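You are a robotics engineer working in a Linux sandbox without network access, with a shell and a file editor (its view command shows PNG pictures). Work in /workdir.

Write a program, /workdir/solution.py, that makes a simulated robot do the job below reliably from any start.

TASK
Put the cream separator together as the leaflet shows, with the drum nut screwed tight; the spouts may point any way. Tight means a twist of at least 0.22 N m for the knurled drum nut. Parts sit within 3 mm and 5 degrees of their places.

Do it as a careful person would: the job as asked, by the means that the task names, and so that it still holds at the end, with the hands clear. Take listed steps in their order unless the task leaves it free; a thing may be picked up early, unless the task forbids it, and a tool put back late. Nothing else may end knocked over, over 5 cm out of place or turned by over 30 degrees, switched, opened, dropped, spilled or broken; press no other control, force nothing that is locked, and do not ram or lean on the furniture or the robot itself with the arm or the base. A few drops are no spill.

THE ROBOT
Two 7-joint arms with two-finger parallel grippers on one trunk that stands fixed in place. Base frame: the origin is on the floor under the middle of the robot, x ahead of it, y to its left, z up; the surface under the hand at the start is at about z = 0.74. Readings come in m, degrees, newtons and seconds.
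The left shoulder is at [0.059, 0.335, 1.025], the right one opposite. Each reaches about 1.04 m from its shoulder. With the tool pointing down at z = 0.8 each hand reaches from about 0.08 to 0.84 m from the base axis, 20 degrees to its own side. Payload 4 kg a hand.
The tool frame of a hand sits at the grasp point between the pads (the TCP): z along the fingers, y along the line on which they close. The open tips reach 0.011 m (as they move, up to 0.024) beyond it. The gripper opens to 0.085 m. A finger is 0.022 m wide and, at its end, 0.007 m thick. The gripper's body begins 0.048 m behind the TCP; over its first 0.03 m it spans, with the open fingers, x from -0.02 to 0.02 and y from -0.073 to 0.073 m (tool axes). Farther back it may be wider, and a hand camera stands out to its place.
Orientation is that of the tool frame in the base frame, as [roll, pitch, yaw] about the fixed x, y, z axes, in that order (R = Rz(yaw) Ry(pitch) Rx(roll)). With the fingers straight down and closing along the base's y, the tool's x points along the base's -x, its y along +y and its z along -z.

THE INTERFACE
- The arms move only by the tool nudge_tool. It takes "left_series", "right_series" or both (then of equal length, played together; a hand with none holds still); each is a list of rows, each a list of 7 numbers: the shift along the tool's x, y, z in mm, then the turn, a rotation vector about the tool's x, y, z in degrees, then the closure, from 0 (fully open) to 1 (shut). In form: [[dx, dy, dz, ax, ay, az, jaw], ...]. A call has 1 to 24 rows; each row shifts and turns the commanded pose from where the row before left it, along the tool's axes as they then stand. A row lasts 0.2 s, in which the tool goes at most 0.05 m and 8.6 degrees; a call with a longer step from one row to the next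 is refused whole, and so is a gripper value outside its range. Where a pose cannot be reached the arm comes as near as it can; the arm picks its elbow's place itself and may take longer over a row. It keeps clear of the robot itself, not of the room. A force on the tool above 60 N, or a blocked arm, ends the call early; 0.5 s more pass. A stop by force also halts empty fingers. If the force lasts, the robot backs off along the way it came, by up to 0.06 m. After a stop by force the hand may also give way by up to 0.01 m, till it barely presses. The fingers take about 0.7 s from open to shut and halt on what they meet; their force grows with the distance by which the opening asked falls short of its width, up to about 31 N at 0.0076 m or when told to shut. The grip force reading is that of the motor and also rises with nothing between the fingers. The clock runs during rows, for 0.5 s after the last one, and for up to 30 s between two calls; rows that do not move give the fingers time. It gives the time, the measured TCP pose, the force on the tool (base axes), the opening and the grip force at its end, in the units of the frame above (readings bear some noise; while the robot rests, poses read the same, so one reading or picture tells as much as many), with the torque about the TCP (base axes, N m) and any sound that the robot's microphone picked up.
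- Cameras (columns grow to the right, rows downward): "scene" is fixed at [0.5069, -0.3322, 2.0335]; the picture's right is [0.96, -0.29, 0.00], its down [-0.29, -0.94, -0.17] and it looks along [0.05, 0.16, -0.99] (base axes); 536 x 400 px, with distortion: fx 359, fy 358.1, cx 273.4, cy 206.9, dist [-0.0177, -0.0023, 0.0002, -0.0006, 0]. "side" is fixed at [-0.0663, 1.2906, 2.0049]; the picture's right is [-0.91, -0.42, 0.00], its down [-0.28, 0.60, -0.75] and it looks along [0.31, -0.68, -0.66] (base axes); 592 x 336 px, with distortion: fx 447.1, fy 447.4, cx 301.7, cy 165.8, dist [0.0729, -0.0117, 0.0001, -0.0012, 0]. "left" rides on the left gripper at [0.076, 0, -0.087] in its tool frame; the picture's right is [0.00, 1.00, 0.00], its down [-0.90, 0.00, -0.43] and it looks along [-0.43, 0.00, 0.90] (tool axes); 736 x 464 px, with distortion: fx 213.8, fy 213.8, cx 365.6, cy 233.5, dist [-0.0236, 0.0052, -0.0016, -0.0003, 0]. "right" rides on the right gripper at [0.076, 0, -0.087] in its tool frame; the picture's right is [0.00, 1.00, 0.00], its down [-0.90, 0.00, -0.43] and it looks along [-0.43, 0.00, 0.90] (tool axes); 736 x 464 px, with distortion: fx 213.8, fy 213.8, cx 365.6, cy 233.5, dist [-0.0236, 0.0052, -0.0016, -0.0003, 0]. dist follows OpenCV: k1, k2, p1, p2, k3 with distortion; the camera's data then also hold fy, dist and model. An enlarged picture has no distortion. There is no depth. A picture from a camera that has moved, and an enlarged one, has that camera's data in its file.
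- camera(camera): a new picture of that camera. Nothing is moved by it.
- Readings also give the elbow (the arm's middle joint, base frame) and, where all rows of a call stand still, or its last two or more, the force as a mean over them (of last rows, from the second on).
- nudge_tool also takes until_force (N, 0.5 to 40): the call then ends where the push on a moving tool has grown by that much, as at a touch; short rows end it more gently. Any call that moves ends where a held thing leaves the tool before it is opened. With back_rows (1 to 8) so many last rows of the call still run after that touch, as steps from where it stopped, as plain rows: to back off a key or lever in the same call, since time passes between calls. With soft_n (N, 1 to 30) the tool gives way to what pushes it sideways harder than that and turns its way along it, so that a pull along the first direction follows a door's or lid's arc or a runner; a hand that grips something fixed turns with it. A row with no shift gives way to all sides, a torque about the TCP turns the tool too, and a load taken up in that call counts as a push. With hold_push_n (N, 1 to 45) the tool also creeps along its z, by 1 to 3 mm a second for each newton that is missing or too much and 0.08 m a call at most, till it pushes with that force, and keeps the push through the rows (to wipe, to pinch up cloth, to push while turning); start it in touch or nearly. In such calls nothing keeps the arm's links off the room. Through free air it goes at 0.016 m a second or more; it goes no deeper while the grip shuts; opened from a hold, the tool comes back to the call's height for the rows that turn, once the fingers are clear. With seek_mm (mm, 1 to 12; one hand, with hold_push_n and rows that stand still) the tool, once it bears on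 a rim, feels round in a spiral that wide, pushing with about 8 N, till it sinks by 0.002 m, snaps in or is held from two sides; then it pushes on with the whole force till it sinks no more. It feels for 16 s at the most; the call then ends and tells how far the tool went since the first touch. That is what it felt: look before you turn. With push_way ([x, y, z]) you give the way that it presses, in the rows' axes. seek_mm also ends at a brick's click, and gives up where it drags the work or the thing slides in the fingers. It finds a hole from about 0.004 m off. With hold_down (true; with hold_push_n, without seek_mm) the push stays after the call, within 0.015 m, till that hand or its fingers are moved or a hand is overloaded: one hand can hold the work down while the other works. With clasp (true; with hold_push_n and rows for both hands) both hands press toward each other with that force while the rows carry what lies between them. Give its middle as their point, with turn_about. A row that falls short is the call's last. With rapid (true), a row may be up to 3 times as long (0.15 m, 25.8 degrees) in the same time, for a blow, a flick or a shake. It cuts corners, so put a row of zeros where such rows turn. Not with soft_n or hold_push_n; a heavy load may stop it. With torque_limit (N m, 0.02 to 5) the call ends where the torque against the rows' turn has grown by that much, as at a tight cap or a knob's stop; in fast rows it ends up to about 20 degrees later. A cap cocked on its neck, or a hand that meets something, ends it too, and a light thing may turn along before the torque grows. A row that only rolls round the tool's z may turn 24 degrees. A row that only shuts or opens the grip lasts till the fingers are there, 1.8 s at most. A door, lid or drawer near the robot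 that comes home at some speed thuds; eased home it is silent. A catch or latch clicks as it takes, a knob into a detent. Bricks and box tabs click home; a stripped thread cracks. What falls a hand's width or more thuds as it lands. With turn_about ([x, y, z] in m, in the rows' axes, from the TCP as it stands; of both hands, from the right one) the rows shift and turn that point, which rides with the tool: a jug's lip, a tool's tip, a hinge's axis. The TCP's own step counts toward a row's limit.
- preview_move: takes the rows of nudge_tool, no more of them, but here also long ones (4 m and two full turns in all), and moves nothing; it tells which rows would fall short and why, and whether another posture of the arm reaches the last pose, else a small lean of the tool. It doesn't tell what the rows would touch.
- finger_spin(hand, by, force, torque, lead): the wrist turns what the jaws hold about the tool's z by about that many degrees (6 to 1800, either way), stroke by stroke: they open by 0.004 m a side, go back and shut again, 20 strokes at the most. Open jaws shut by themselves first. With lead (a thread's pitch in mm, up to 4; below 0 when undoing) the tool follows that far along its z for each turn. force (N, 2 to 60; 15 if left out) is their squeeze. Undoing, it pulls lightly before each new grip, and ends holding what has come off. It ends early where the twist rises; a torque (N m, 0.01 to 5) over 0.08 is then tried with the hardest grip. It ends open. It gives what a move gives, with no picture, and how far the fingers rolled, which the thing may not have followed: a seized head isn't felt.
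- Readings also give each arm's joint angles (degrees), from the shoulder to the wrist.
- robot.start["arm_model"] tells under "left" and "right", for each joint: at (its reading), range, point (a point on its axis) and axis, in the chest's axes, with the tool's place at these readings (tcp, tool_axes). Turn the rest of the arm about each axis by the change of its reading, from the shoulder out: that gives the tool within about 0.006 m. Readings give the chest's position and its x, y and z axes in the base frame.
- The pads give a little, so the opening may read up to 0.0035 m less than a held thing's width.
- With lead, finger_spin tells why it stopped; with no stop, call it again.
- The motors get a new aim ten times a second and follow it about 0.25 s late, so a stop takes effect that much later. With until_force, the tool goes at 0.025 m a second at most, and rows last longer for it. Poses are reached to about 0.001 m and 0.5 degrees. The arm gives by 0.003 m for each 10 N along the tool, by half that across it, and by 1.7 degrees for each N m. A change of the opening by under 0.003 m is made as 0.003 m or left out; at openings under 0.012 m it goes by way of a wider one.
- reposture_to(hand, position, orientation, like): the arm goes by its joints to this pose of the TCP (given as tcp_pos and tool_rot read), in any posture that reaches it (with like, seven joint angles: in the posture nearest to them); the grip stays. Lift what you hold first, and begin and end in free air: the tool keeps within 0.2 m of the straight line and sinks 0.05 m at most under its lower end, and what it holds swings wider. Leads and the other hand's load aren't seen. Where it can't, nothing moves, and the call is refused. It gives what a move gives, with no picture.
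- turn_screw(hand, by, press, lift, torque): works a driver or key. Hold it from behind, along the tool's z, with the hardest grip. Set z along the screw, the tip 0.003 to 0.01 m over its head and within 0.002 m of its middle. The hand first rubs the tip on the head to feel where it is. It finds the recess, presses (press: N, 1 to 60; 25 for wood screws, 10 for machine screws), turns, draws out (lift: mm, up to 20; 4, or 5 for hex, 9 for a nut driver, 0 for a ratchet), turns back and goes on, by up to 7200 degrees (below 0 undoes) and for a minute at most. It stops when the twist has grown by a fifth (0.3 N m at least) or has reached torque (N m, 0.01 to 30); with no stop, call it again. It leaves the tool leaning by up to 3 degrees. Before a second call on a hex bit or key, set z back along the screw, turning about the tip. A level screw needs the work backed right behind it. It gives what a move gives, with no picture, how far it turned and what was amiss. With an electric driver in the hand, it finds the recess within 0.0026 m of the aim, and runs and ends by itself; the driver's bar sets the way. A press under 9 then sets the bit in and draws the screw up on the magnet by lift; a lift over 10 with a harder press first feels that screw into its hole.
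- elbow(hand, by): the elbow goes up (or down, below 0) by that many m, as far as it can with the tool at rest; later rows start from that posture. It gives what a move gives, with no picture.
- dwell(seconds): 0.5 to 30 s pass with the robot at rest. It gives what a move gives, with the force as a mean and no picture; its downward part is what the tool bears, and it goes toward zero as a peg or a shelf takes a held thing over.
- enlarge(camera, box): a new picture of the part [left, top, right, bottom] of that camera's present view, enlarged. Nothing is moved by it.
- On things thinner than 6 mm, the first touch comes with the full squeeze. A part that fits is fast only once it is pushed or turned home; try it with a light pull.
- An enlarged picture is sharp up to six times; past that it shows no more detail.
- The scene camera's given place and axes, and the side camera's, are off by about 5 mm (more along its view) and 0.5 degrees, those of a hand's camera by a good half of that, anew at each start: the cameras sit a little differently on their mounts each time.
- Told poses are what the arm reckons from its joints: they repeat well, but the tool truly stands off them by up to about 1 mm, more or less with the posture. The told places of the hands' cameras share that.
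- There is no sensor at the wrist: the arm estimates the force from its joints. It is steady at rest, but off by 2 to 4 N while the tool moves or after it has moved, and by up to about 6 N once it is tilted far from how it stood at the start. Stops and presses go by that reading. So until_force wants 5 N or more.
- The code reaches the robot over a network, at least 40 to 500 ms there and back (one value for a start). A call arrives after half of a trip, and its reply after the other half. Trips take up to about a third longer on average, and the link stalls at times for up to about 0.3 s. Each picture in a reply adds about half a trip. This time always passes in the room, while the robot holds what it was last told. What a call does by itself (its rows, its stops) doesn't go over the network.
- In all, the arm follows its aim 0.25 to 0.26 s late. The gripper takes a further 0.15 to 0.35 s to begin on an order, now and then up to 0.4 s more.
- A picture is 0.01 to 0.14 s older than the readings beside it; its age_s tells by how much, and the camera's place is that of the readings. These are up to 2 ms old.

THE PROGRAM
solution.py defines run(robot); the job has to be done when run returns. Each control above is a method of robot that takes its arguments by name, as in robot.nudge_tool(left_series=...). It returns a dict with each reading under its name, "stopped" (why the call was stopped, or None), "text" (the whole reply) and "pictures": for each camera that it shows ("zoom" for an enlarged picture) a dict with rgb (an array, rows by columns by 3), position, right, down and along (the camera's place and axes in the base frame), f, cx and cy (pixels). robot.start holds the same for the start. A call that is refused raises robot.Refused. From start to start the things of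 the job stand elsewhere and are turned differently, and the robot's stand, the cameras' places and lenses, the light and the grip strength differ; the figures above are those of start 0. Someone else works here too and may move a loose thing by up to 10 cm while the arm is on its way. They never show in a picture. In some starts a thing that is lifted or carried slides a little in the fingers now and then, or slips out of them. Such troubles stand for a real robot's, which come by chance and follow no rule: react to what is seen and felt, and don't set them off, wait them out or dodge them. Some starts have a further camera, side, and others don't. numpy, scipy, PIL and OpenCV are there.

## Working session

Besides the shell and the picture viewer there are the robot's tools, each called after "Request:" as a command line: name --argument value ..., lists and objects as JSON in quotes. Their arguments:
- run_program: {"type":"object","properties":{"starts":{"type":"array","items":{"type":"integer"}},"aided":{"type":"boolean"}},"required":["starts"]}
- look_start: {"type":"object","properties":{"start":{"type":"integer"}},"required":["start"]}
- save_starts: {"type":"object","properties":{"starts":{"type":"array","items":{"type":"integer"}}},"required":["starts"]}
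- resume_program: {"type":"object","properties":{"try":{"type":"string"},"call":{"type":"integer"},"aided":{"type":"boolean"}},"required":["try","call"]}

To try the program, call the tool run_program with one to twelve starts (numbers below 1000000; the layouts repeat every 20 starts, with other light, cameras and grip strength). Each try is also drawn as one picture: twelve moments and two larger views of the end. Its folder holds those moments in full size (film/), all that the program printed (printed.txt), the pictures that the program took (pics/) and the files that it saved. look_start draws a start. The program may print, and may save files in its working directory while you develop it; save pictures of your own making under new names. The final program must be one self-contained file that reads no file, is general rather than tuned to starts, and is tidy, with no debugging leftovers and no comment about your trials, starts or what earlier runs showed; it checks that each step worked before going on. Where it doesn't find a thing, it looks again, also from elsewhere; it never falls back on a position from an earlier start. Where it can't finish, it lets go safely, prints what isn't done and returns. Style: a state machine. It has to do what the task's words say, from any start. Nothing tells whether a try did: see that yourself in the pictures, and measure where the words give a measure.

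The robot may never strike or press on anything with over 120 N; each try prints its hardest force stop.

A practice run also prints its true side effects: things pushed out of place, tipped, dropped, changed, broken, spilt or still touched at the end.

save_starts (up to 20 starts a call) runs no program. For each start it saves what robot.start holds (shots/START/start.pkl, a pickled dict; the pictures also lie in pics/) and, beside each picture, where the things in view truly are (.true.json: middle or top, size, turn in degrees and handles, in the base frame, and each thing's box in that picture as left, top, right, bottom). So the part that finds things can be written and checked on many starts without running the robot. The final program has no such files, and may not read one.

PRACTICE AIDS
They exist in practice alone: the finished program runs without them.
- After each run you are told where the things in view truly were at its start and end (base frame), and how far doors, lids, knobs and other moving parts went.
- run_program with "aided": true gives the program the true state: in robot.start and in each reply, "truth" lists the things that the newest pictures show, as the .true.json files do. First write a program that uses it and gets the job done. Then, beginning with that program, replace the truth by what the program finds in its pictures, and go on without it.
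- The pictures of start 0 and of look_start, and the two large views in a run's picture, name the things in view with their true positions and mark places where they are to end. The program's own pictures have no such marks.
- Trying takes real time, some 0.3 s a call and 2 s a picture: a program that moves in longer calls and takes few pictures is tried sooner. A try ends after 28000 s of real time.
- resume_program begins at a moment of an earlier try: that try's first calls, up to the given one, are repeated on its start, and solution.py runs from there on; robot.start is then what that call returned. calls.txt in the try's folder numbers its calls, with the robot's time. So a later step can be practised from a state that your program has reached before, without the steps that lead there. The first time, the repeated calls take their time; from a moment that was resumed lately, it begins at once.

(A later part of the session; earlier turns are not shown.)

```bash
cd /workdir && sed -n 1,400p src/50_job.py
```

```text
# ---------------------------------------------------------------- the job

# Camera place, heading and lean of each view of the table.
SURVEY = {
    "left": [(0.5, 0.25, 1.21, 0, 0), (0.62, 0.2, 1.21, 0, 25), (0.5, 0.22, 1.08, -70, 5),
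             (0.46, 0.28, 1.08, 60, 5)],
    "right": [(0.5, -0.52, 1.21, 0, 0), (0.62, -0.52, 1.21, 0, 25), (0.62, -0.15, 1.21, 0, 25),
              (0.5, -0.15, 1.21, 0, 0), (0.52, -0.2, 1.12, 75, 5), (0.52, -0.3, 1.12, -60, 5)],
}
PITCH, TIGHT = 2 * MM, 0.32
MIDDLE = np.array([0.5, -0.1, TABLE])
PATIENCE = 14


class State(Enum):
    SURVEY = auto()
    CHOOSE = auto()
    TAKE = auto()
    LIFT = auto()
    CARRY = auto()
    FIT = auto()
    SCREW = auto()
    CHECK = auto()
    RECOVER = auto()
    SEARCH = auto()
    SET_DOWN = auto()
    HAND_OVER = auto()
    LAY = auto()
    FINISH = auto()
    END = auto()


def camera_pose(x, y, z, heading, lean):
    axes = attitude(heading, lean)
    return np.array([x, y, z]) - axes @ CAMERA_PLACE, axes


def surroundings(things, margin=0.008):
    """Points round the visible edges of things, for a picture that takes them all in."""
    points = np.vstack([thing.to_base(thing.shape.probe) for thing in things])
    return np.vstack([points + offset for offset in margin * level(np.arange(0.0, 360.0, 90.0))])


class Job:
    """The state machine: each state is a method that returns the next state."""

    def __init__(self, robot):
        self.robot, self.readings = robot, dict(robot.start)
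        self.arms = [Arm(robot, self.readings, side) for side in HANDS]
        self.stack, self.loose, self.fixed = [], [], []
        self.walls = FIELD[1, 0], FIELD[0, 1]
        self.part = self.move = None
        self.lost_at, self.stack_lost = MIDDLE, False
        self.setbacks, self.trouble = 0, "too many tries"

    def run(self, state=State.SURVEY):
        while state is not State.END:
            try:
                state = getattr(self, state.name.lower())()
            except (Trouble, self.robot.Refused) as trouble:
                self.setbacks, self.trouble, state = self.setbacks + 1, str(trouble), State.RECOVER
            if self.setbacks > PATIENCE and state is not State.END:
                state = State.FINISH

    # ---- what is known of the table

    def things(self, without=()):
        return [t for t in (*self.stack, *self.loose, *self.fixed) if t not in without]

    def terrain(self, without=(), hand=None):
        return Terrain(self.things(without), self.walls, hand)

    def other(self, arm):
        return self.arms[arm is self.arms[0]]

    def near(self, thing, without=()):
        """The things that may hide a part of this one."""
        return [t for t in self.things([thing, *without]) if apart(t, thing) < 0.22 and len(t.shape.circles)]

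    def seat(self, shape=None):
        """Where the foot of a part, or of the next, belongs: on the axis of the part that guides it."""
        shape, height = STEPS[ORDER.index(shape) if shape else len(self.stack)]
        guide = self.stack[-1]
        if shape in (DISC, PARTING_CONE):
            guide = self.stack[ORDER.index(DISTRIBUTOR)]
        elif shape in (HOOD, NUT):
            guide = self.stack[ORDER.index(DRUM_BASE)]
        elif shape is SKIM_SPOUT:
            guide = self.stack[0]
        elif shape is BOWL:
            guide = self.stack[ORDER.index(CHAMBER)]
        return np.array([*guide.place[:2], TABLE + height * MM])

    def stack_top(self):
        return max(thing.place[2] + thing.shape.height for thing in self.stack)

    def shift_stack(self, shift):
        for thing in self.stack:
            thing.place[:2] += shift[:2]

    def missing(self):
        """The shapes of which not all are known."""
        known = [thing.shape for thing in self.things()] + [arm.load.shape for arm in self.arms if arm.load]
        return [shape for shape in dict.fromkeys(ORDER) if known.count(shape) < ORDER.count(shape)]

    def rim(self):
        """The highest wide part of the separator."""
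        return max(self.stack, key=lambda thing: (thing.shape.radius > 0.06, thing.place[2]))

    def forget(self, thing):
        self.lost_at = thing.middle
        self.loose = [other for other in self.loose if other is not thing]

    # ---- moving

    def rest_pose(self, arm):
        return np.array([0.33, 0.5 * arm.outward, 1.13]), attitude(30 * arm.outward, 0)

    def follow_route(self, arm, place, axes, step=0.045):
        """Takes the tool over a pose by a clear way; it ends as low as is clear of everything."""
        other = self.other(arm)
        terrain = self.terrain(hand=posed(other.body(other.load), other.place, other.axes))
        waypoints = route(arm, terrain, (arm.place, arm.axes), (place, axes), arm.load)
        if waypoints is None:
            raise Trouble(f"the {arm.side} arm has no clear way")
        stopped = arm.move(*waypoints, step=step)
        if not stopped and abs(arm.swivel()) > 35:
            arm.call("elbow", hand=arm.side, by=0.2)
        if not stopped and not arm.is_at(*waypoints[-1], 0.004, 2):
            stopped = arm.move(waypoints[-1], step=step)
        if stopped or not arm.is_at(*waypoints[-1], 0.006, 3):
            raise Trouble(f"the {arm.side} arm did not get where it was sent: {stopped or 'it fell short'}")

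    def parked(self, arm):
        return arm.is_at(*self.rest_pose(arm), 0.05, 30)

    def park(self, arm):
        if not self.parked(arm):
            self.follow_route(arm, *self.rest_pose(arm))

    def travel(self, arm, place, axes, step=0.045):
        """Follows a route, after the other hand has made room."""
        self.park(self.other(arm))
        self.follow_route(arm, place, axes, step)

    def feel_down(self, arm, place, axes, force=8.0, slow=0.012):
        """Lines the tool up over a pose and lowers it there; tells whether a touch ended that."""
        height = arm.place[2] - place[2]
        lined = (place + max(height - 0.002, 0) * UP, axes)
        close = (place + np.clip(height - 0.002, 0, slow) * UP, axes)
        poses = [*line((arm.place, arm.axes), lined, 0.003, 1.0), *line(lined, close, 0.02),
                 *line(close, (place, axes), 0.002)]
        return arm.play(arm.rows(poses), until_force=force) is not None

    def rise(self, arm, height, step=0.02):
        stopped = arm.move((arm.place + height * UP, arm.axes), step=step)
        if stopped:
            raise Trouble(f"the {arm.side} hand was stopped as it rose: {stopped}")

    # ---- states

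    def survey(self):
        """Looks the table over, finds all things, and learns how the hand cameras sit."""
        left, right = self.arms
        right.repose(*self.rest_pose(right))
        left.repose(*camera_pose(*SURVEY["left"][0]))
        plans = []
        for arm in self.arms:
            for pose in SURVEY[arm.side]:
                self.travel(arm, *camera_pose(*pose))
                plans.append(Plan(arm.look()))
            arm.wood = wood_tint([plan for plan in plans if plan.view.arm is arm])
        shapes = [shape for shape in dict.fromkeys([*ORDER, STAND]) if shape is not TAP]
        groups = sort_out([seen for plan in plans for shape in shapes for seen in sight_round_things(
            plan, shape, [PEG_SHELF if shape in (DISC, PARTING_CONE) else 0.0])])
        for arm in self.arms:
            calibrate(arm, groups)
        groups += sort_out([seen for plan in plans for seen in sight_taps(plan.view)])
        for group in groups:
            self.enter(group)
        self.fixed += drying_board([thing for thing in self.loose if thing.shape in (DISC, PARTING_CONE)])
        leaflet = next(filter(None, (sight_leaflet(plan.view) for plan in plans[1:])), None)
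        if leaflet:
            self.fixed.append(leaflet)
        cloud = np.vstack([thing.to_base(thing.shape.probe) for thing in self.things()])
        self.walls = (cloud[:, 0].max() + 0.02, cloud[:, 1].min() - 0.05)
        return State.CHOOSE

    def enter(self, group):
        """Notes the thing of a group of sightings."""
        seen, shape = group[0], group[0].thing.shape
        thing = seen.thing
        if shape is not TAP:
            start = Thing(shape, [*thing.place[:2], seen.height])
            thing = Sighting(seen.view, [start], [], spread(4, 4)).thing
        if shape in (SKIM_SPOUT, CREAM_SPOUT):
            thing = max((with_nozzle_found(s.view, s.thing) for s in group), key=lambda pair: pair[1])[0]
            thing.place = np.array([*thing.place[:2], seen.height])
        {MOTOR: self.stack, STAND: self.fixed}.get(shape, self.loose).append(thing)

    def choose(self):
        """Picks the next part, and the hand and the grip for it."""
        if len(self.stack) == len(STEPS):
            return State.FINISH
        if not self.stack:
            return State.SEARCH
        shape = ORDER[len(self.stack)]
        if shape is BOWL and TAP not in self.missing() and self.setbacks < 4:
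            # A tap that the seated bowl would put out of reach is moved beforehand.
            self.part = next(thing for thing in self.loose if thing.shape is TAP)
            self.move = self.best_move(self.part)
            if self.move and self.move.spot:
                return State.TAKE
        parts = [thing for thing in self.loose if thing.shape is shape]
        if not parts:
            return State.SEARCH
        for part in sorted(parts, key=lambda part: (bool(self.peg_at(part)), apart(part, self.stack[0]))):
            self.part, self.move = part, self.best_move(part) or self.best_rescue(part)
            if self.move:
                return State.TAKE
        self.forget(self.part)
        raise Trouble(f"no hand can bring the {shape.name} to its place")

    def peg_at(self, thing):
        return next((peg for peg in self.fixed if peg.shape is PEG and apart(peg, thing) < 0.012), None)

    def terrain_round(self, part):
        """The terrain for taking a part, in which only its nozzle is in the way."""
        nozzle = [Thing(NOZZLES[part.shape], part.place, part.axes)] if part.shape in NOZZLES else []
        return Terrain([*self.things([part]), *nozzle], self.walls)

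    def best_move(self, part):
        """The least awkward move of a part to its seat for which the arm also finds its way."""
        now = self.terrain_round(part)
        if part.shape is TAP:
            others = [thing for thing in self.things([part]) if thing.shape is not BOWL]
            then, goal = Terrain([*others, Thing(BOWL, self.seat(BOWL))], self.walls), self.seat(TAP)
            moves = list(tap_moves(self.arms, part, goal, (now, then)))
        else:
            then, goal = self.terrain([part]), self.seat()
            moves = [move for arm in self.arms
                     for move in seating_moves(arm, part, goal, (now, then), self.stack_top())]
        for move in moves:
            move.cost += 0.4 * self.parked(move.arm)
        for move in cheapest(moves)[:8]:
            load, (place, axes) = move.load, holding(part, move.load)
            end = holding(move.spot, load) if move.spot else (goal - move.put @ load.place, move.put)
            if route(move.arm, now if move.spot else then, (place + 0.012 * UP, axes), end, load):
                return move
        return None

    def stands(self, part):
        """Where a part can be left upright and then be taken in the usual way."""
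        shape, terrain, spots = part.shape, self.terrain([part]), []
        for place in sorted(free_places(shape, terrain), key=lambda place: np.linalg.norm(place - MIDDLE)):
            spot = Thing(shape, place)
            if len(spots) < 8 and all(apart(spot, other) > 0.07 for _, other in spots):
                moves = cheapest(move for arm in self.arms for move in seating_moves(
                    arm, spot, self.seat(shape), (terrain, terrain), self.stack_top()))
                if moves or shape is DISC:
                    spots.append((moves[0].cost if moves else 2 * HANDOVER, spot))
        if shape is DISC:
            # A disc can be gripped by its rim only on a peg.
            taken = [self.peg_at(thing) for thing in self.loose if thing is not part]
            spots += [(0.0, Thing(DISC, peg.place + PEG_SHELF * UP))
                      for peg in self.fixed if peg.shape is PEG and peg not in taken]
        return Stands(spots, terrain)

    def best_ending(self, arm, grip, load, start, stands):
        """The best move that leaves a load standing, or passes it to the other hand for that."""
        moves, taker = [stands.move(arm, grip, load)], self.other(arm)
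        if moves[0].cost > HANDOVER:
            moves += handovers(arm, taker, grip, load, stands)
        for move in cheapest(moves)[:8]:
            end = holding(move.spot, load)
            if move.onward:
                place, axes = holding(move.spot, move.onward.load)
                terrain = self.terrain([self.part], posed(arm.body(load), *end))
                if not route(taker, terrain, self.rest_pose(taker), (place - RETREAT * axes[:, 2], axes), None):
                    continue
            if route(arm, stands.terrain, start, end, load):
                return move
        return None

    def best_rescue(self, part):
        """The best way to pick up a part that has to be stood upright before it can be seated."""
        if part.shape is TAP:
            return None
        terrain, stands = self.terrain_round(part), self.stands(part)
        moves = cheapest(move for arm in self.arms for move in pick_ups(arm, part, terrain))[:30]
        for move in moves:
            move.cost += min(stands.move(move.arm, move.grip, move.grip.closed_on(move.load)).cost, HANDOVER)
        for move in cheapest(moves)[:10]:
            place, axes = holding(part, move.load)
            if self.best_ending(move.arm, move.grip, move.grip.closed_on(move.load),
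                                (place + 0.012 * UP, axes), stands):
                return move
        return None

    def see_part(self, arm, doubt):
        """Measures the part where it rests, to within `doubt` mm."""
        part, view = self.part, arm.look(surroundings([self.part]))
        if part.shape is TAP or part.tilt < 0.01 or abs(part.lowest - TABLE) < 0.1 * MM:
            seen = sight_resting(view, part, self.near(part), doubt)
            seen.thing.place[2] = part.place[2]
        else:
            seen = Sighting(view, [part], self.near(part), doubt * spread(1, 1, 1, 1, 1), part.middle, part.axes)
        if seen.support < 0.55 or seen.count * seen.support < 14:
            self.forget(part)
            raise Trouble(f"the {part.shape.name} is not where it was")
        thing = right_way_round(view, seen.thing)
        part.place, part.axes = thing.place, thing.axes
        if thing is not seen.thing:
            raise Trouble(f"the {part.shape.name} lies the other way round")

    def take(self):
        """Goes to the part, measures it on the way down, and grips it."""
        arm, part, load, grip = self.move.arm, self.part, self.move.load, self.move.grip
        arm.opening = grip.opening
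        place, axes = holding(part, load)
        self.travel(arm, place + 0.03 * UP, axes)
        self.see_part(arm, 4)
        for height in (0.0,) if self.move.put is not None else (0.011, 0.0):
            place, axes = holding(part, load)
            if self.feel_down(arm, place + height * UP, axes, slow=0.0):
                raise Trouble(f"the fingers met something on their way to the {part.shape.name}")
            self.see_part(arm, 2)
        place, axes = holding(part, load)
        if abs((place - arm.place) @ axes[:, 1]) > 0.7 * MM or not arm.is_at(place, axes, 1.5 * MM, 2):
            arm.move((place, axes))
        arm.grip(grip.closed)
        if not grip.fits(arm.width):
            raise Trouble(f"the grip on the {part.shape.name} reads {arm.width:.4f} m")
        arm.load = grip.closed_on(part.seen_from(arm.place, arm.axes))
        self.loose.remove(part)
        return State.LIFT

    def lift(self):
        """Lifts the part off what it rests on, and sends it on its way."""
        move, arm, shape = self.move, self.move.arm, self.part.shape
        threaded = apart(arm.held, self.stack[0]) < 0.01
        if shape is NUT and threaded and arm.held.tilt < 4 and self.gap(arm) < 0.009:
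            return State.SCREW
        self.rise(arm, max(0.012, threaded * (GRIPS[shape].entry + 0.012 - self.gap(arm))), step=0.004)
        if not move.grip.fits(arm.width):
            raise Trouble(f"the {shape.name} did not come up with the hand")
        if move.put is not None:
            return State.CARRY
        return State.LAY if shape is TAP else State.SET_DOWN

    def seated_pose(self, arm, axes):
        """The tool's pose, turned about as `axes`, at which the load stands upright on its seat."""
        axes = swing(axes @ arm.load.axes[:, 2], UP) @ axes
        return self.seat() - axes @ arm.load.place, axes

    def carry(self):
        """Brings the part over the separator."""
        arm = self.move.arm
        place, axes = self.seated_pose(arm, self.move.put)
        if self.part.shape is BOWL:
            # Over its seat the bowl hides the separator, so that is measured from beside it.
            aside = np.array([*self.seat()[:2], place[2]])
            if arm.ease(aside + 0.03 * UP, axes) > 0:
                self.travel(arm, aside, axes, step=0.03)
                self.measure(arm, 1.5)
                place, axes = self.seated_pose(arm, self.move.put)
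        self.travel(arm, place, axes, step=0.03)
        return State.FIT

    def set_down(self):
        """Measures how a part hangs in the fingers, and decides how it is stood upright."""
        arm = self.move.arm
        self.check_load(arm, arm.look(surroundings([arm.held], 0.01)), 1.5)
        move = self.best_ending(arm, self.move.grip, arm.load, (arm.place, arm.axes), self.stands(self.part))
        if not move:
            self.put_away(arm)
            raise Trouble(f"the {self.part.shape.name} cannot be stood upright from this grip")
        self.move = move
        return State.HAND_OVER if move.onward else State.LAY

    def hand_over(self):
        """Holds the part out, and lets the other hand take it."""
        giver, onward = self.move.arm, self.move.onward
        taker, name = onward.arm, self.part.shape.name
        self.travel(giver, *holding(self.move.spot, giver.load), step=0.03)
        part, taker.opening = giver.held, onward.grip.opening
        fingers = Thing(Shape("fingers", boxes=np.vstack(hand_boxes(giver.width)[:2]) / MM), giver.place, giver.axes)
        place, axes = holding(part, onward.load)
        self.follow_route(taker, place - RETREAT * axes[:, 2], axes)
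        try:
            for back, doubt in ((0.03, 4), (0.0, 2), (0.0, 1)):
                seen = Sighting(taker.look(surroundings([part], 0.012)), [part], [fingers],
                                doubt * spread(1, 1, 1, 1, 1), part.middle, part.axes)
                if seen.support < 0.5 or not self.move.grip.fits(giver.width):
                    raise Trouble(f"the {name} is not seen in the {giver.side} hand")
                part = seen.thing
                place, axes = holding(part, onward.load)
                if taker.move((place - back * axes[:, 2], axes), step=0.01, until_force=8.0):
                    raise Trouble(f"the {taker.side} hand met something on its way to the {name}")
            taker.grip(onward.grip.closed)
```

```bash
cd /workdir && sed -n 400,730p src/50_job.py
```

```text
            taker.grip(onward.grip.closed)
            if not onward.grip.fits(taker.width):
                raise Trouble(f"the {taker.side} hand's grip on the {name} reads {taker.width:.4f} m")
            giver.load, taker.load = None, part.seen_from(taker.place, taker.axes)
            giver.opening, self.move = self.move.grip.opening, onward
        finally:
            free = giver if taker.load else taker
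            free.grip(giver.opening if taker.load else onward.grip.opening)
            free.move((free.place - RETREAT * free.axes[:, 2], free.axes), step=0.01)
        return State.SET_DOWN

    def lay(self):
        """Lays the part down on its spot."""
        arm, grip, spot = self.move.arm, self.move.grip, self.move.spot
        peg, (place, axes) = self.peg_at(spot), holding(spot, arm.load)
        self.travel(arm, place + 0.07 * bool(peg) * UP, axes, step=0.03)
        view = arm.look(surroundings([arm.held, spot]))
        self.check_load(arm, view, 1)
        if peg:
            seen = sight_resting(view, peg, [arm.held], 1.5)
            if seen.support > 0.55:
                spot.place[:2] = seen.thing.place[:2]
        place, axes = holding(spot, arm.load)
        self.feel_down(arm, place + (self.least_rise(arm, place, axes) - 1.5 * MM) * UP, axes)
        arm.load = None
        arm.grip(grip.opening)
        self.loose.append(spot)
        self.setbacks += 1
        self.rise(arm, 0.035)
        return State.CHOOSE

    def put_away(self, arm):
        """Lowers a load as it hangs onto the nearest bare part of the table, and lets it go."""
        held, terrain = arm.held, self.terrain()
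        shifts = [(place - held.middle) * [1, 1, 0] - (held.lowest - TABLE) * UP
                  for place in free_places(held.shape, terrain)]
        shifts = [shift for shift in shifts if arm.ease(arm.place + shift, arm.axes) > 0]
        place = arm.place + min(shifts, key=np.linalg.norm, default=(TABLE - held.lowest) * UP)
        with suppress(Trouble):
            self.travel(arm, place, arm.axes, step=0.03)
        self.feel_down(arm, np.array([*arm.place[:2], place[2] - MM]), arm.axes)
        self.lost_at, arm.load = arm.held.middle, None
        arm.grip(self.move.grip.opening)
        self.rise(arm, 0.035)

    def least_rise(self, arm, place, axes):
        """How far over a pose the load has to be let go, for the hand to stay clear."""
        grip = self.move.grip
        rise = burden(arm, self.terrain(), place[None], axes[None], (grip.width + 4 * MM, grip.loose), 0)[1][0]
        return min(rise, grip.drop)

    def see_load(self, arm, view, doubt):
        """Measures the load in the fingers; tells whether it is there."""
        pads = arm.place + (tip_reach(arm.width) - 0.008) * arm.axes[:, 2]
        tries = []
        for wider in (1, 2, 4):
            tries.append(Sighting(view, [arm.held], self.stack, wider * doubt * spread(2, 1 / wider, 2, 2, 3, 2),
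                                  pads, arm.axes))
            if tries[-1].support > 0.75:
                break
        seen = max(tries, key=merit)
        if seen.support < 0.55 or not self.move.grip.fits(arm.width):
            return False
        arm.load = seen.thing.seen_from(arm.place, arm.axes)
        return True

    def check_load(self, arm, view, doubt):
        if not self.see_load(arm, view, doubt):
            raise Trouble(f"the {arm.load.shape.name} is not seen in the fingers")

    def measure(self, arm, doubt):
        """Measures the load in the fingers and the separator under it, in one picture."""
        rim = self.rim()
        top = ring(rim.shape.circles[0, 0] + 0.005, rim.shape.height, 24)[0]
        if arm.load.shape is TAP:
            top = ring(0.03, 0.02, 12)[0]
        view = arm.look(np.vstack([surroundings([arm.held], 0.005), rim.to_base(top)]))
        self.check_load(arm, view, doubt)
        stack = Sighting(view, self.stack, [arm.held], doubt * spread(2.5, 2.5, 0.5))
        if stack.shown > 25:
            if stack.support < 0.5:
                self.lost_at, self.stack_lost = rim.middle, True
                raise Trouble("the separator is not where it was")
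            self.shift_stack(stack.thing.place - self.stack[0].place)

    def gap(self, arm):
        """How far the load is over its seat."""
        return arm.held.place[2] - self.seat()[2]

    def fit(self):
        """Lines the part up, lowers it onto its seat by touch, and lets it go."""
        arm, grip, shape = self.move.arm, self.move.grip, self.part.shape
        self.measure(arm, 1.5)
        place, axes = self.seated_pose(arm, arm.axes)
        entry = place + (grip.entry + 0.004) * UP
        entry[2] = min(entry[2], arm.place[2] - 0.003)
        if self.feel_down(arm, entry, axes, slow=0.0):
            raise Trouble(f"the {shape.name} met something over its seat")
        self.measure(arm, 0.7)
        place, axes = self.seated_pose(arm, arm.axes)
        rise = self.least_rise(arm, place, axes)
        self.lower(arm, place + (rise if grip.drop else -0.005) * UP, axes, rise)
        if shape is NUT:
            return State.SCREW
        if self.gap(arm) > rise + 1.5 * MM:
            self.work_in(arm, rise)
        self.part, arm.load = Thing(shape, self.seat(), arm.held.axes), None
        arm.grip(grip.loose)
        return State.CHECK

    def lower(self, arm, place, axes, rise):
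        """Lowers the load; friction on its way down the spindle is pushed through."""
        for force in (8.0, 11.0, 14.0):
            self.feel_down(arm, place, axes, force, 0.0 if self.move.grip.drop else 0.016)
            if not rise + 0.014 < self.gap(arm) < self.move.grip.entry - 0.006:
                return

    def work_in(self, arm, rise):
        """Turns a part that rests too high to and fro under a light push, till it sinks."""
        self.measure(arm, 0.7)
        if self.gap(arm) < rise + 1.5 * MM:
            return
        if self.gap(arm) > rise + 0.011:
            raise Trouble(f"the {self.part.shape.name} does not go onto its seat")
        start, steps = arm.place[2], max(self.move.grip.sweep // 7, 1)
        push = min(self.gap(arm) - rise, 0.005)
        arm.move((arm.place - 0.005 * UP, arm.axes), step=0.002)
        for angle in [7.5] * steps + [-7.5] * 2 * steps + [7.5] * steps:
            if start - arm.place[2] > 0.75 * push:
                break
            rotation, centre = turn(angle * UP), self.seat()
            end = centre + rotation @ (arm.place - centre), rotation @ arm.axes
            arm.play(arm.rows(line((arm.place, arm.axes), end, angle=2.6)))
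        arm.move((arm.place + 0.004 * UP, arm.axes), step=0.002)
        self.feel_down(arm, arm.place - (self.gap(arm) + 0.008) * UP, arm.axes, 10.0, 0.02)
        self.measure(arm, 0.7)
        if self.gap(arm) > rise + 2 * MM:
            raise Trouble(f"the {self.part.shape.name} sticks {self.gap(arm) / MM:.0f} mm over its seat")

    def screw(self):
        """Runs the nut down stroke by stroke, and tightens it."""
        arm, grip = self.move.arm, self.move.grip
        load, nut, self.lost_at = arm.load, arm.held, self.seat()
        upright, nut.axes = self.seated_pose(arm, arm.axes)[1], np.eye(3)
        arm.load, seat = None, self.seat()[2]

        def poses(angles, heights):
            axes = turn(angles[:, None] * UP) @ upright
            feet = self.seat() + np.maximum(heights - seat, 0)[..., None] * UP
            return feet - axes @ load.place, axes

        def turn_to(end, pitch=0.0, push=0.0, **options):
            start = wrap(tool_heading(arm.axes) - tool_heading(upright))
            angles = np.linspace(start, end, int(abs(end - start) / 7.8) + 2)[1:]
            heights = nut.place[2] - push + pitch * (angles - start) / 360
            stopped = arm.play(arm.rows(zip(*poses(angles, heights))), **options)
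            nut.place[2] += pitch * (wrap(tool_heading(arm.axes) - tool_heading(upright)) - start) / 360
            nut.place[2] = max(nut.place[2], seat)
            return stopped

        angles = np.arange(-90.0, 91.0, 5.0)
        barred = angles[np.isinf(burden(arm, self.terrain(), *poses(angles, np.array(seat)),
                                        (grip.loose,) * 2, 0.02, 0.002)[0])]
        last = min(barred[barred < 0].max(initial=-95) + 10, -30)
        first = last + max((barred[barred > 0].min(initial=95) - 10 - last) // 30 * 30, 60)
        stopped = turn_to(last, PITCH, MM, torque_limit=0.3)
        for _ in range(int(3600 / (first - last))):
            arm.grip(grip.loose)
            seen = Sighting(arm.look(surroundings([nut], 0.012)), [nut], self.stack, spread(1, 1, 1.5))
            if seen.support < 0.5 or apart(seen.thing, self.stack[ORDER.index(DRUM_BASE)]) > 0.003:
                raise Trouble("the drum nut is not on the spindle")
            stalled = seen.thing.place[2] - nut.place[2] > 0.25 * MM or nut.place[2] <= seat
            nut.place = seen.thing.place
            turn_to(first)
            idle = arm.read("torque")[2]
            arm.grip(grip.closed)
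            if (stopped or stalled) and nut.place[2] < seat + 1.2 * MM:
                twists = []
                for angle in first - np.arange(2.0, 44.0, 2.0):
                    turn_to(angle)
                    twists.append(arm.read("torque")[2] - idle)
                    if sum(twist > TIGHT for twist in twists) >= 2:
                        self.part = Thing(NUT, self.seat())
                        arm.grip(grip.loose)
                        return State.CHECK
            stopped = turn_to(last, PITCH, MM * (nut.place[2] > seat + 0.01), torque_limit=0.3)
        raise Trouble("the drum nut does not come tight")

    def check(self):
        """Lifts the hand clear and looks whether the part sits as it should."""
        arm, part = self.move.arm, self.part
        self.rise(arm, 0.035)
        view = arm.look(surroundings([part], 0.04))
        below = Sighting(view, self.stack, [part], spread(1.5, 1.5, 0.5))
        if below.support > 0.5 and below.count > 25:
            self.shift_stack(below.thing.place - self.stack[0].place)
        part.place = self.seat()
        seen = Sighting(view, [part], self.stack, spread(1.5, 1.5, 3, 2, 2), part.middle)
        error = seen.thing.middle - part.middle
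        if seen.support < 0.5 or error[2] < -2.5 * MM:
            self.lost_at = part.middle
            raise Trouble(f"the {part.shape.name} is not seen on its seat")
        if np.linalg.norm(error) > 2.8 * MM or seen.thing.tilt > 4:
            self.loose.append(seen.thing)
            raise Trouble(f"the {part.shape.name} does not sit as it should")
        part.place[:2] = seen.thing.to_base(part.shape.height * UP)[:2]
        part.axes = swing(part.axes[:, 2], UP) @ part.axes
        self.stack.append(part)
        self.setbacks = 0
        return State.CHOOSE

    def look_at(self, target, side, distance=0.33, points=None):
        """A view of a place, by the free hand that gets it best from about that side."""
        best, terrain = (np.inf,), self.terrain()
        for arm, lean in product([arm for arm in self.arms if not arm.load], (0, 15, 30, 45)):
            axes = attitude(HEADINGS, lean)
            places = target - np.clip(1.2 - target[2], 0.18, distance) * axes[..., 2] - axes @ CAMERA_PLACE
            cost = burden(arm, terrain, places, axes, (arm.opening,) * 2, 0.02, 0.12)[0] / 4
            cost += lean / 30 + abs(wrap(HEADINGS - side)) / 90 + self.parked(arm) / 2
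            best = min(best, (cost.min(), arm, places[cost.argmin()], axes[cost.argmin()]), key=lambda b: b[0])
        if np.isinf(best[0]):
            return None
        self.travel(*best[1:])
        return best[1].look(points)

    def review(self, view):
        """Brings what is known up to date with a wide view."""
        eye = view.camera()[0]
        for thing in list(self.loose):
            seen = Sighting(view, [thing], self.near(thing), spread(3, 3, 1))
            if seen.shown > 0.55 * len(thing.shape.edges(thing.to_own(eye))[0]) and seen.support < 0.45:
                self.forget(thing)
        if self.stack_lost and eye[2] > self.stack_top() + 0.06:
            rim = self.rim()
            for place in Plan(view, rim.place[2]).round_things(rim.shape, 0.0, 3):
                moved = [Thing(t.shape, t.place + place - rim.place, t.axes) for t in self.stack]
                seen = Sighting(view, moved, [], spread(3, 3, 1))
                if self.stack_lost and seen.support > 0.68 and seen.count > 60:
                    self.shift_stack(seen.thing.place - self.stack[0].place)
                    self.stack_lost = False
        for shape in self.missing():
            if shape is TAP:
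                for group in sort_out(sight_taps(view, self.stack))[:1]:
                    self.enter(group)
            else:
                for group in sort_out(sight_anyhow(view, shape, self.things(), self.terrain()))[:2]:
                    if shape in self.missing() and group[0].support > 0.62:
                        self.examine(view, group[0].thing)

    def examine(self, first, guess):
        """Looks closely, from another side, at what a first view seemed to show, and notes it."""
        side = tool_heading(first.told_axes.T @ CAMERA_AXES)
        view = self.look_at(guess.middle, side - np.copysign(70, wrap(side)), 0.19 + guess.shape.radius,
                            surroundings([guess], 0.045))
        best = (0.0, None)
        for seen in sight_anyhow(view, guess.shape, self.things(), self.terrain())[:8] if view else ():
            thing = seen.thing
            again = Sighting(first, [thing], self.near(thing), spread(1.5, 1.5, 1.5))
            if np.linalg.norm(thing.middle - guess.middle) < 0.04 and seen.support + again.support > 1.25:
                best = max(best, (merit(seen) + merit(again), thing), key=lambda pair: pair[0])
        if best[1]:
            thing = right_way_round(view, best[1])
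            if thing.shape in NOZZLES:
                thing = max((with_nozzle_found(v, thing) for v in (first, view)), key=lambda pair: pair[1])[0]
            (self.stack if thing.shape is MOTOR else self.loose).append(thing)

    def search(self):
        """Looks for what is missing: round the place where it was lost, then all over the table."""
        lookouts = [np.array([x, y, TABLE]) for x in (0.36, 0.55, 0.74) for y in (-0.48, -0.22, 0.04, 0.3)]
        lookouts.sort(key=lambda lookout: np.linalg.norm(lookout - self.lost_at))
        for number, target in enumerate([self.lost_at] * 3 + lookouts):
            view = self.look_at(target, (0, 70, -70)[(number + self.setbacks // 2) % 3])
            if view:
                self.review(view)
            if not (self.missing() or self.stack_lost):
                break
        else:
            self.setbacks += 2
        if self.stack_lost or not self.stack:
            raise Trouble("the separator is not to be found")
        if any(arm.load for arm in self.arms):
            return State.LIFT
        if ORDER[len(self.stack)] not in [thing.shape for thing in self.loose]:
            raise Trouble(f"the {ORDER[len(self.stack)].name} is not to be found")
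        return State.CHOOSE

    def recover(self):
        """Gets the hand clear after a trouble, and decides where the job is taken up again."""
        if self.move:
            arm, shape = self.move.arm, self.part.shape
            if arm.load and not self.see_load(arm, arm.look(surroundings([arm.held], 0.02)), 1.5):
                held, arm.load = arm.held, None
                self.lost_at = np.array([*held.place[:2], TABLE])
                if apart(held, self.stack[0]) < 0.03 and shape is ORDER[len(self.stack)]:
                    # It may well have fallen onto its seat.
                    self.part = Thing(shape, self.seat(), held.axes if shape in NOZZLES else None)
                    arm.grip(self.move.grip.loose)
                    return State.CHECK
            if not arm.load:
                arm.grip(max(arm.opening, self.move.grip.loose))
            elif self.setbacks % 4 == 3 and shape is not TAP:
                # This grip keeps failing, so the part is set down and taken anew.
                self.move.put = None
            with suppress(Trouble):
                self.rise(arm, 0.03, step=0.01)
        if self.stack_lost or self.missing() and not any(arm.load for arm in self.arms):
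            return State.SEARCH
        return State.LIFT if any(arm.load for arm in self.arms) else State.CHOOSE

    def finish(self):
        """Lets go of what is still held, takes the hands away, and tells what is not done."""
        for arm in self.arms:
            with suppress(Trouble, self.robot.Refused):
                if arm.load:
                    self.put_away(arm)
        for arm in self.arms:
            with suppress(Trouble, self.robot.Refused):
                self.park(arm)
        if len(self.stack) < len(STEPS):
            names = dict.fromkeys(shape.name for shape in ORDER[len(self.stack):])
            print(f"Not put together: {', '.join(names)}. Last trouble: {self.trouble}.")
        return State.END


def run(robot):
    Job(robot).run()
```

```bash
cd /workdir && cat src/30_vision.py
```

```text
# ---------------------------------------------------------------- seeing

def sample(image, pixels):
    pixels = np.float32(pixels)
    flat = pixels.reshape(-1, pixels.shape[-2], 2)
    return cv2.remap(image, flat, None, cv2.INTER_LINEAR).reshape(*pixels.shape[:-1], -1)


def edge_field(rgb):
    """Strength of the edges in a picture, and their directions as doubled angles."""
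    smooth = cv2.GaussianBlur(np.float32(rgb), (0, 0), 0.9)
    dx, dy = cv2.Sobel(smooth, -1, 1, 0, scale=1 / 8), cv2.Sobel(smooth, -1, 0, 1, scale=1 / 8)
    xx, yy, xy = (dx * dx).sum(-1), (dy * dy).sum(-1), (dx * dy).sum(-1)
    power = xx + yy
    floor = 3 * np.median(power[power > 0][::7]) + 6
    scale = cv2.dilate(power, np.ones((3, 3), np.uint8)) + floor
    return np.sqrt(power), np.dstack([xx - yy, 2 * xy]) / scale[..., None]


def hidden(points, eye, things):
    """Which points have one of the things between them and an eye."""
    behind, rays = np.zeros(len(points), bool), unit(eye - points)
    for thing in things:
        size, ahead = thing.shape.size, ((thing.place - points) * rays).sum(-1)
        aside = np.linalg.norm(points + ahead[:, None] * rays - thing.place, axis=-1)
        near = np.flatnonzero(~behind & (aside < size))
        steps = np.maximum(ahead[near] - size, 1.5 * MM)[:, None] + np.arange(0, 2 * size, 1.5 * MM)
        path = thing.to_own(points[near])[:, None] + steps[..., None] * (rays[near] @ thing.axes)[:, None]
        behind[near] = thing.shape.holds(path).any(axis=1)
    return behind


class View:
    """An enlarged picture from a hand camera, whose mount is off by the arm's `mount`."""

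    def __init__(self, picture, arm, blind=None):
        self.rgb, self.arm = picture["rgb"], arm
        self.told_place = np.array(picture["position"], float)
        self.told_axes = np.array([picture[name] for name in ("right", "down", "along")], float)
        self.focal, self.centre = picture["f"], np.array([picture["cx"], picture["cy"]])
        self.strength, self.field = edge_field(self.rgb)
        self.open = np.zeros(self.rgb.shape[:2], np.uint8)
        self.open[3:-3, 3:-3] = 1
        for corners in blind or ():
            pixels = np.int32(np.clip(self.project(corners), -9000, 9000))
            cv2.fillConvexPoly(self.open, cv2.convexHull(pixels), 0)

    def camera(self, mount=None):
        mount = self.arm.mount if mount is None else mount
        return self.told_place + mount[:3] @ self.told_axes, turn(mount[3:]).T @ self.told_axes

    def project(self, points, mount=None):
        place, axes = self.camera(mount)
        seen = (points - place) @ axes.T
        return self.centre + self.focal * seen[..., :2] / np.maximum(seen[..., 2:], 0.01)

    def shows(self, points, things=()):
        """Which points are in the picture with none of the things before them."""
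        shown = sample(self.open, self.project(points))[:, 0] > 0
        shown[shown] = ~hidden(points[shown], self.camera()[0], things)
        return shown

    def rays(self, pixels):
        flat = (pixels - self.centre) / self.focal
        return unit(np.concatenate([flat, np.ones_like(flat[..., :1])], axis=-1) @ self.camera()[1])

    def edges(self, things, others):
        """Visible edge points of things, and second points a little farther along the edges."""
        starts, ends = [], []
        for thing in things:
            points, directions = thing.shape.edges(thing.to_own(self.camera()[0]))
            starts.append(thing.to_base(points))
            ends.append(thing.to_base(points + 0.2 * MM * directions))
        starts, ends = np.vstack(starts), np.vstack(ends)
        shown = self.shows(starts, [*things, *others])
        return starts[shown], ends[shown]

    def normals(self, starts, ends):
        along = unit(self.project(ends) - self.project(starts))
        return np.stack([along[..., 1], -along[..., 0]], axis=-1)

    def trace(self, points, normals):
        """The picture's edges next to the points: how far along the normals, and how clear."""
        steps = np.arange(-3.0, 3.1, 0.5)
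        pixels = self.project(points)[:, None] + steps[:, None] * normals[:, None]
        strength = sample(self.strength, pixels)[..., 0]
        clear = (sample(self.field, pixels) * doubled(normals)[:, None]).sum(-1)
        before, here, after = strength[:, :-2], strength[:, 1:-1], strength[:, 2:]
        peaks = np.where((here >= before) & (here > after), clear[:, 1:-1], 0.0)
        best = np.arange(len(points)), (peaks * np.exp(-steps[1:-1] ** 2 / 8)).argmax(axis=1)
        bend = np.minimum(before[best] - 2 * here[best] + after[best], -1e-6)
        between = np.clip(0.25 * (before[best] - after[best]) / bend, -0.5, 0.5)
        return steps[1:-1][best[1]] + between, np.maximum(peaks[best], 0.0)

    def without(self, things):
        """The view with the edges of some things wiped out."""
        view, kept = copy(self), self.open.copy()
        for thing in things:
            starts, ends = self.edges([thing], [other for other in things if apart(other, thing) < 0.2])
            if len(starts):
                strokes = self.project(np.stack([starts + k * (ends - starts) for k in (-20, 20)], axis=1))
                cv2.polylines(kept, np.int32(np.round(strokes)), False, 0, 4)
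        view.field = self.field * kept[..., None]
        return view

    def colour(self, points):
        return np.median(sample(self.rgb, self.project(points)), axis=0)


def doubled(normals):
    x, y = normals[..., 0], normals[..., 1]
    return np.stack([x * x - y * y, 2 * x * y], axis=-1)


def displaced(points, moves, pivot, frame):
    """Points after each of the moves: a shift and a turn about the pivot, in the frame's axes."""
    rotations = turn(moves[:, 3:] @ frame.T)
    return pivot + (moves[:, :3] @ frame.T)[:, None] + (points - pivot) @ rotations.transpose(0, 2, 1)


def spread(x=0.0, y=0.0, z=0.0, about_x=0.0, about_y=0.0, about_z=0.0):
    """How far a pose may be off, in mm and degrees."""
    return np.array([x * MM, y * MM, z * MM, about_x, about_y, about_z])


class Sighting:
    """Things laid onto the edges in a view by one common move.

    `things` are the moved ones; `shown` is the number of their edge points that nothing hides,
    `count` the number that the picture confirms, and `support` their share.
    """

    def __init__(self, view, things, others, doubt, pivot=None, frame=np.eye(3)):
        self.view, self.things, self.others = view, list(things), others
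        self.pivot = things[0].place if pivot is None else pivot
        self.doubt, self.frame = doubt, frame
        self.support, self.shown, self.count, self.total = 0.0, 0, 0, np.zeros(6)
        if self.search():
            self.settle()

    @property
    def thing(self):
        return self.things[0]

    def shift(self, move):
        rotation, self.total = turn(self.frame @ move[3:]), self.total + move
        pivot = self.pivot + self.frame @ move[:3]
        self.things = [Thing(t.shape, pivot + rotation @ (t.place - self.pivot), rotation @ t.axes)
                       for t in self.things]
        self.pivot = pivot

    def search(self):
        """Finds the pose roughly: the best of many random moves breed finer ones."""
        starts, ends = self.view.edges(self.things, self.others)
        if len(starts) < 8:
            return False
        keep = slice(None, None, len(starts) // 150 + 1)
        starts, normals = starts[keep], self.view.normals(starts, ends)[keep]
        probes = self.view.project(displaced(starts, np.diag(self.doubt), self.pivot, self.frame))
        probes = ((probes - self.view.project(starts)) * normals).sum(-1)
        pixels = np.sqrt((probes ** 2).sum(axis=0).mean())
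        random, best, scale = np.random.default_rng(0), np.zeros((1, 6)), 1.2
        while True:
            moves = np.repeat(best, 720 // len(best), axis=0)
            moves = np.vstack([best, moves + random.normal(size=moves.shape) * self.doubt * scale])
            blur = np.clip(0.22 * pixels * scale, 0.6, 6.0)
            field = sample(cv2.GaussianBlur(self.view.field, (0, 0), blur),
                           self.view.project(displaced(starts, moves, self.pivot, self.frame)))
            score = (field * doubled(normals)).sum(-1).mean(-1)
            score *= 1 - 0.01 * ((moves / (self.doubt + 1e-9)) ** 2).sum(-1)
            best = moves[np.argsort(-score)[:24]]
            if pixels * scale < 0.8:
                self.shift(best[0])
                return True
            scale *= 0.55

    def settle(self):
        """Finds the pose finely, by least squares on the nearest edges."""
        starts, ends = self.view.edges(self.things, self.others)
        if len(starts) < 8:
            return
        for width in (3.0, 2.0, 1.5, 1.5, 1.5):
            normals = self.view.normals(starts, ends)
            gaps, clear = self.view.trace(starts, normals)
            pixels = self.view.project(starts)
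            probes = displaced(starts, np.diag(self.doubt) * 0.01, self.pivot, self.frame)
            slopes = 100 * ((self.view.project(probes) - pixels) * normals).sum(-1)
            weights = clear * np.maximum(1 - (gaps / width) ** 2, 0) ** 2
            step = np.linalg.solve((slopes * weights) @ slopes.T + np.eye(6),
                                   slopes @ (weights * gaps) - self.total / (self.doubt + 1e-9))
            move = step * self.doubt
            starts, ends = (displaced(p, move[None], self.pivot, self.frame)[0] for p in (starts, ends))
            self.shift(move)
        found = (clear > 0.4) & (abs(gaps) < 1.3)
        self.support, self.shown, self.count = float(found.mean()), len(found), int(found.sum())
        self.points, self.normals = starts[found] - self.thing.place, normals[found]
        self.targets = ((pixels * normals).sum(-1) + gaps)[found]
```

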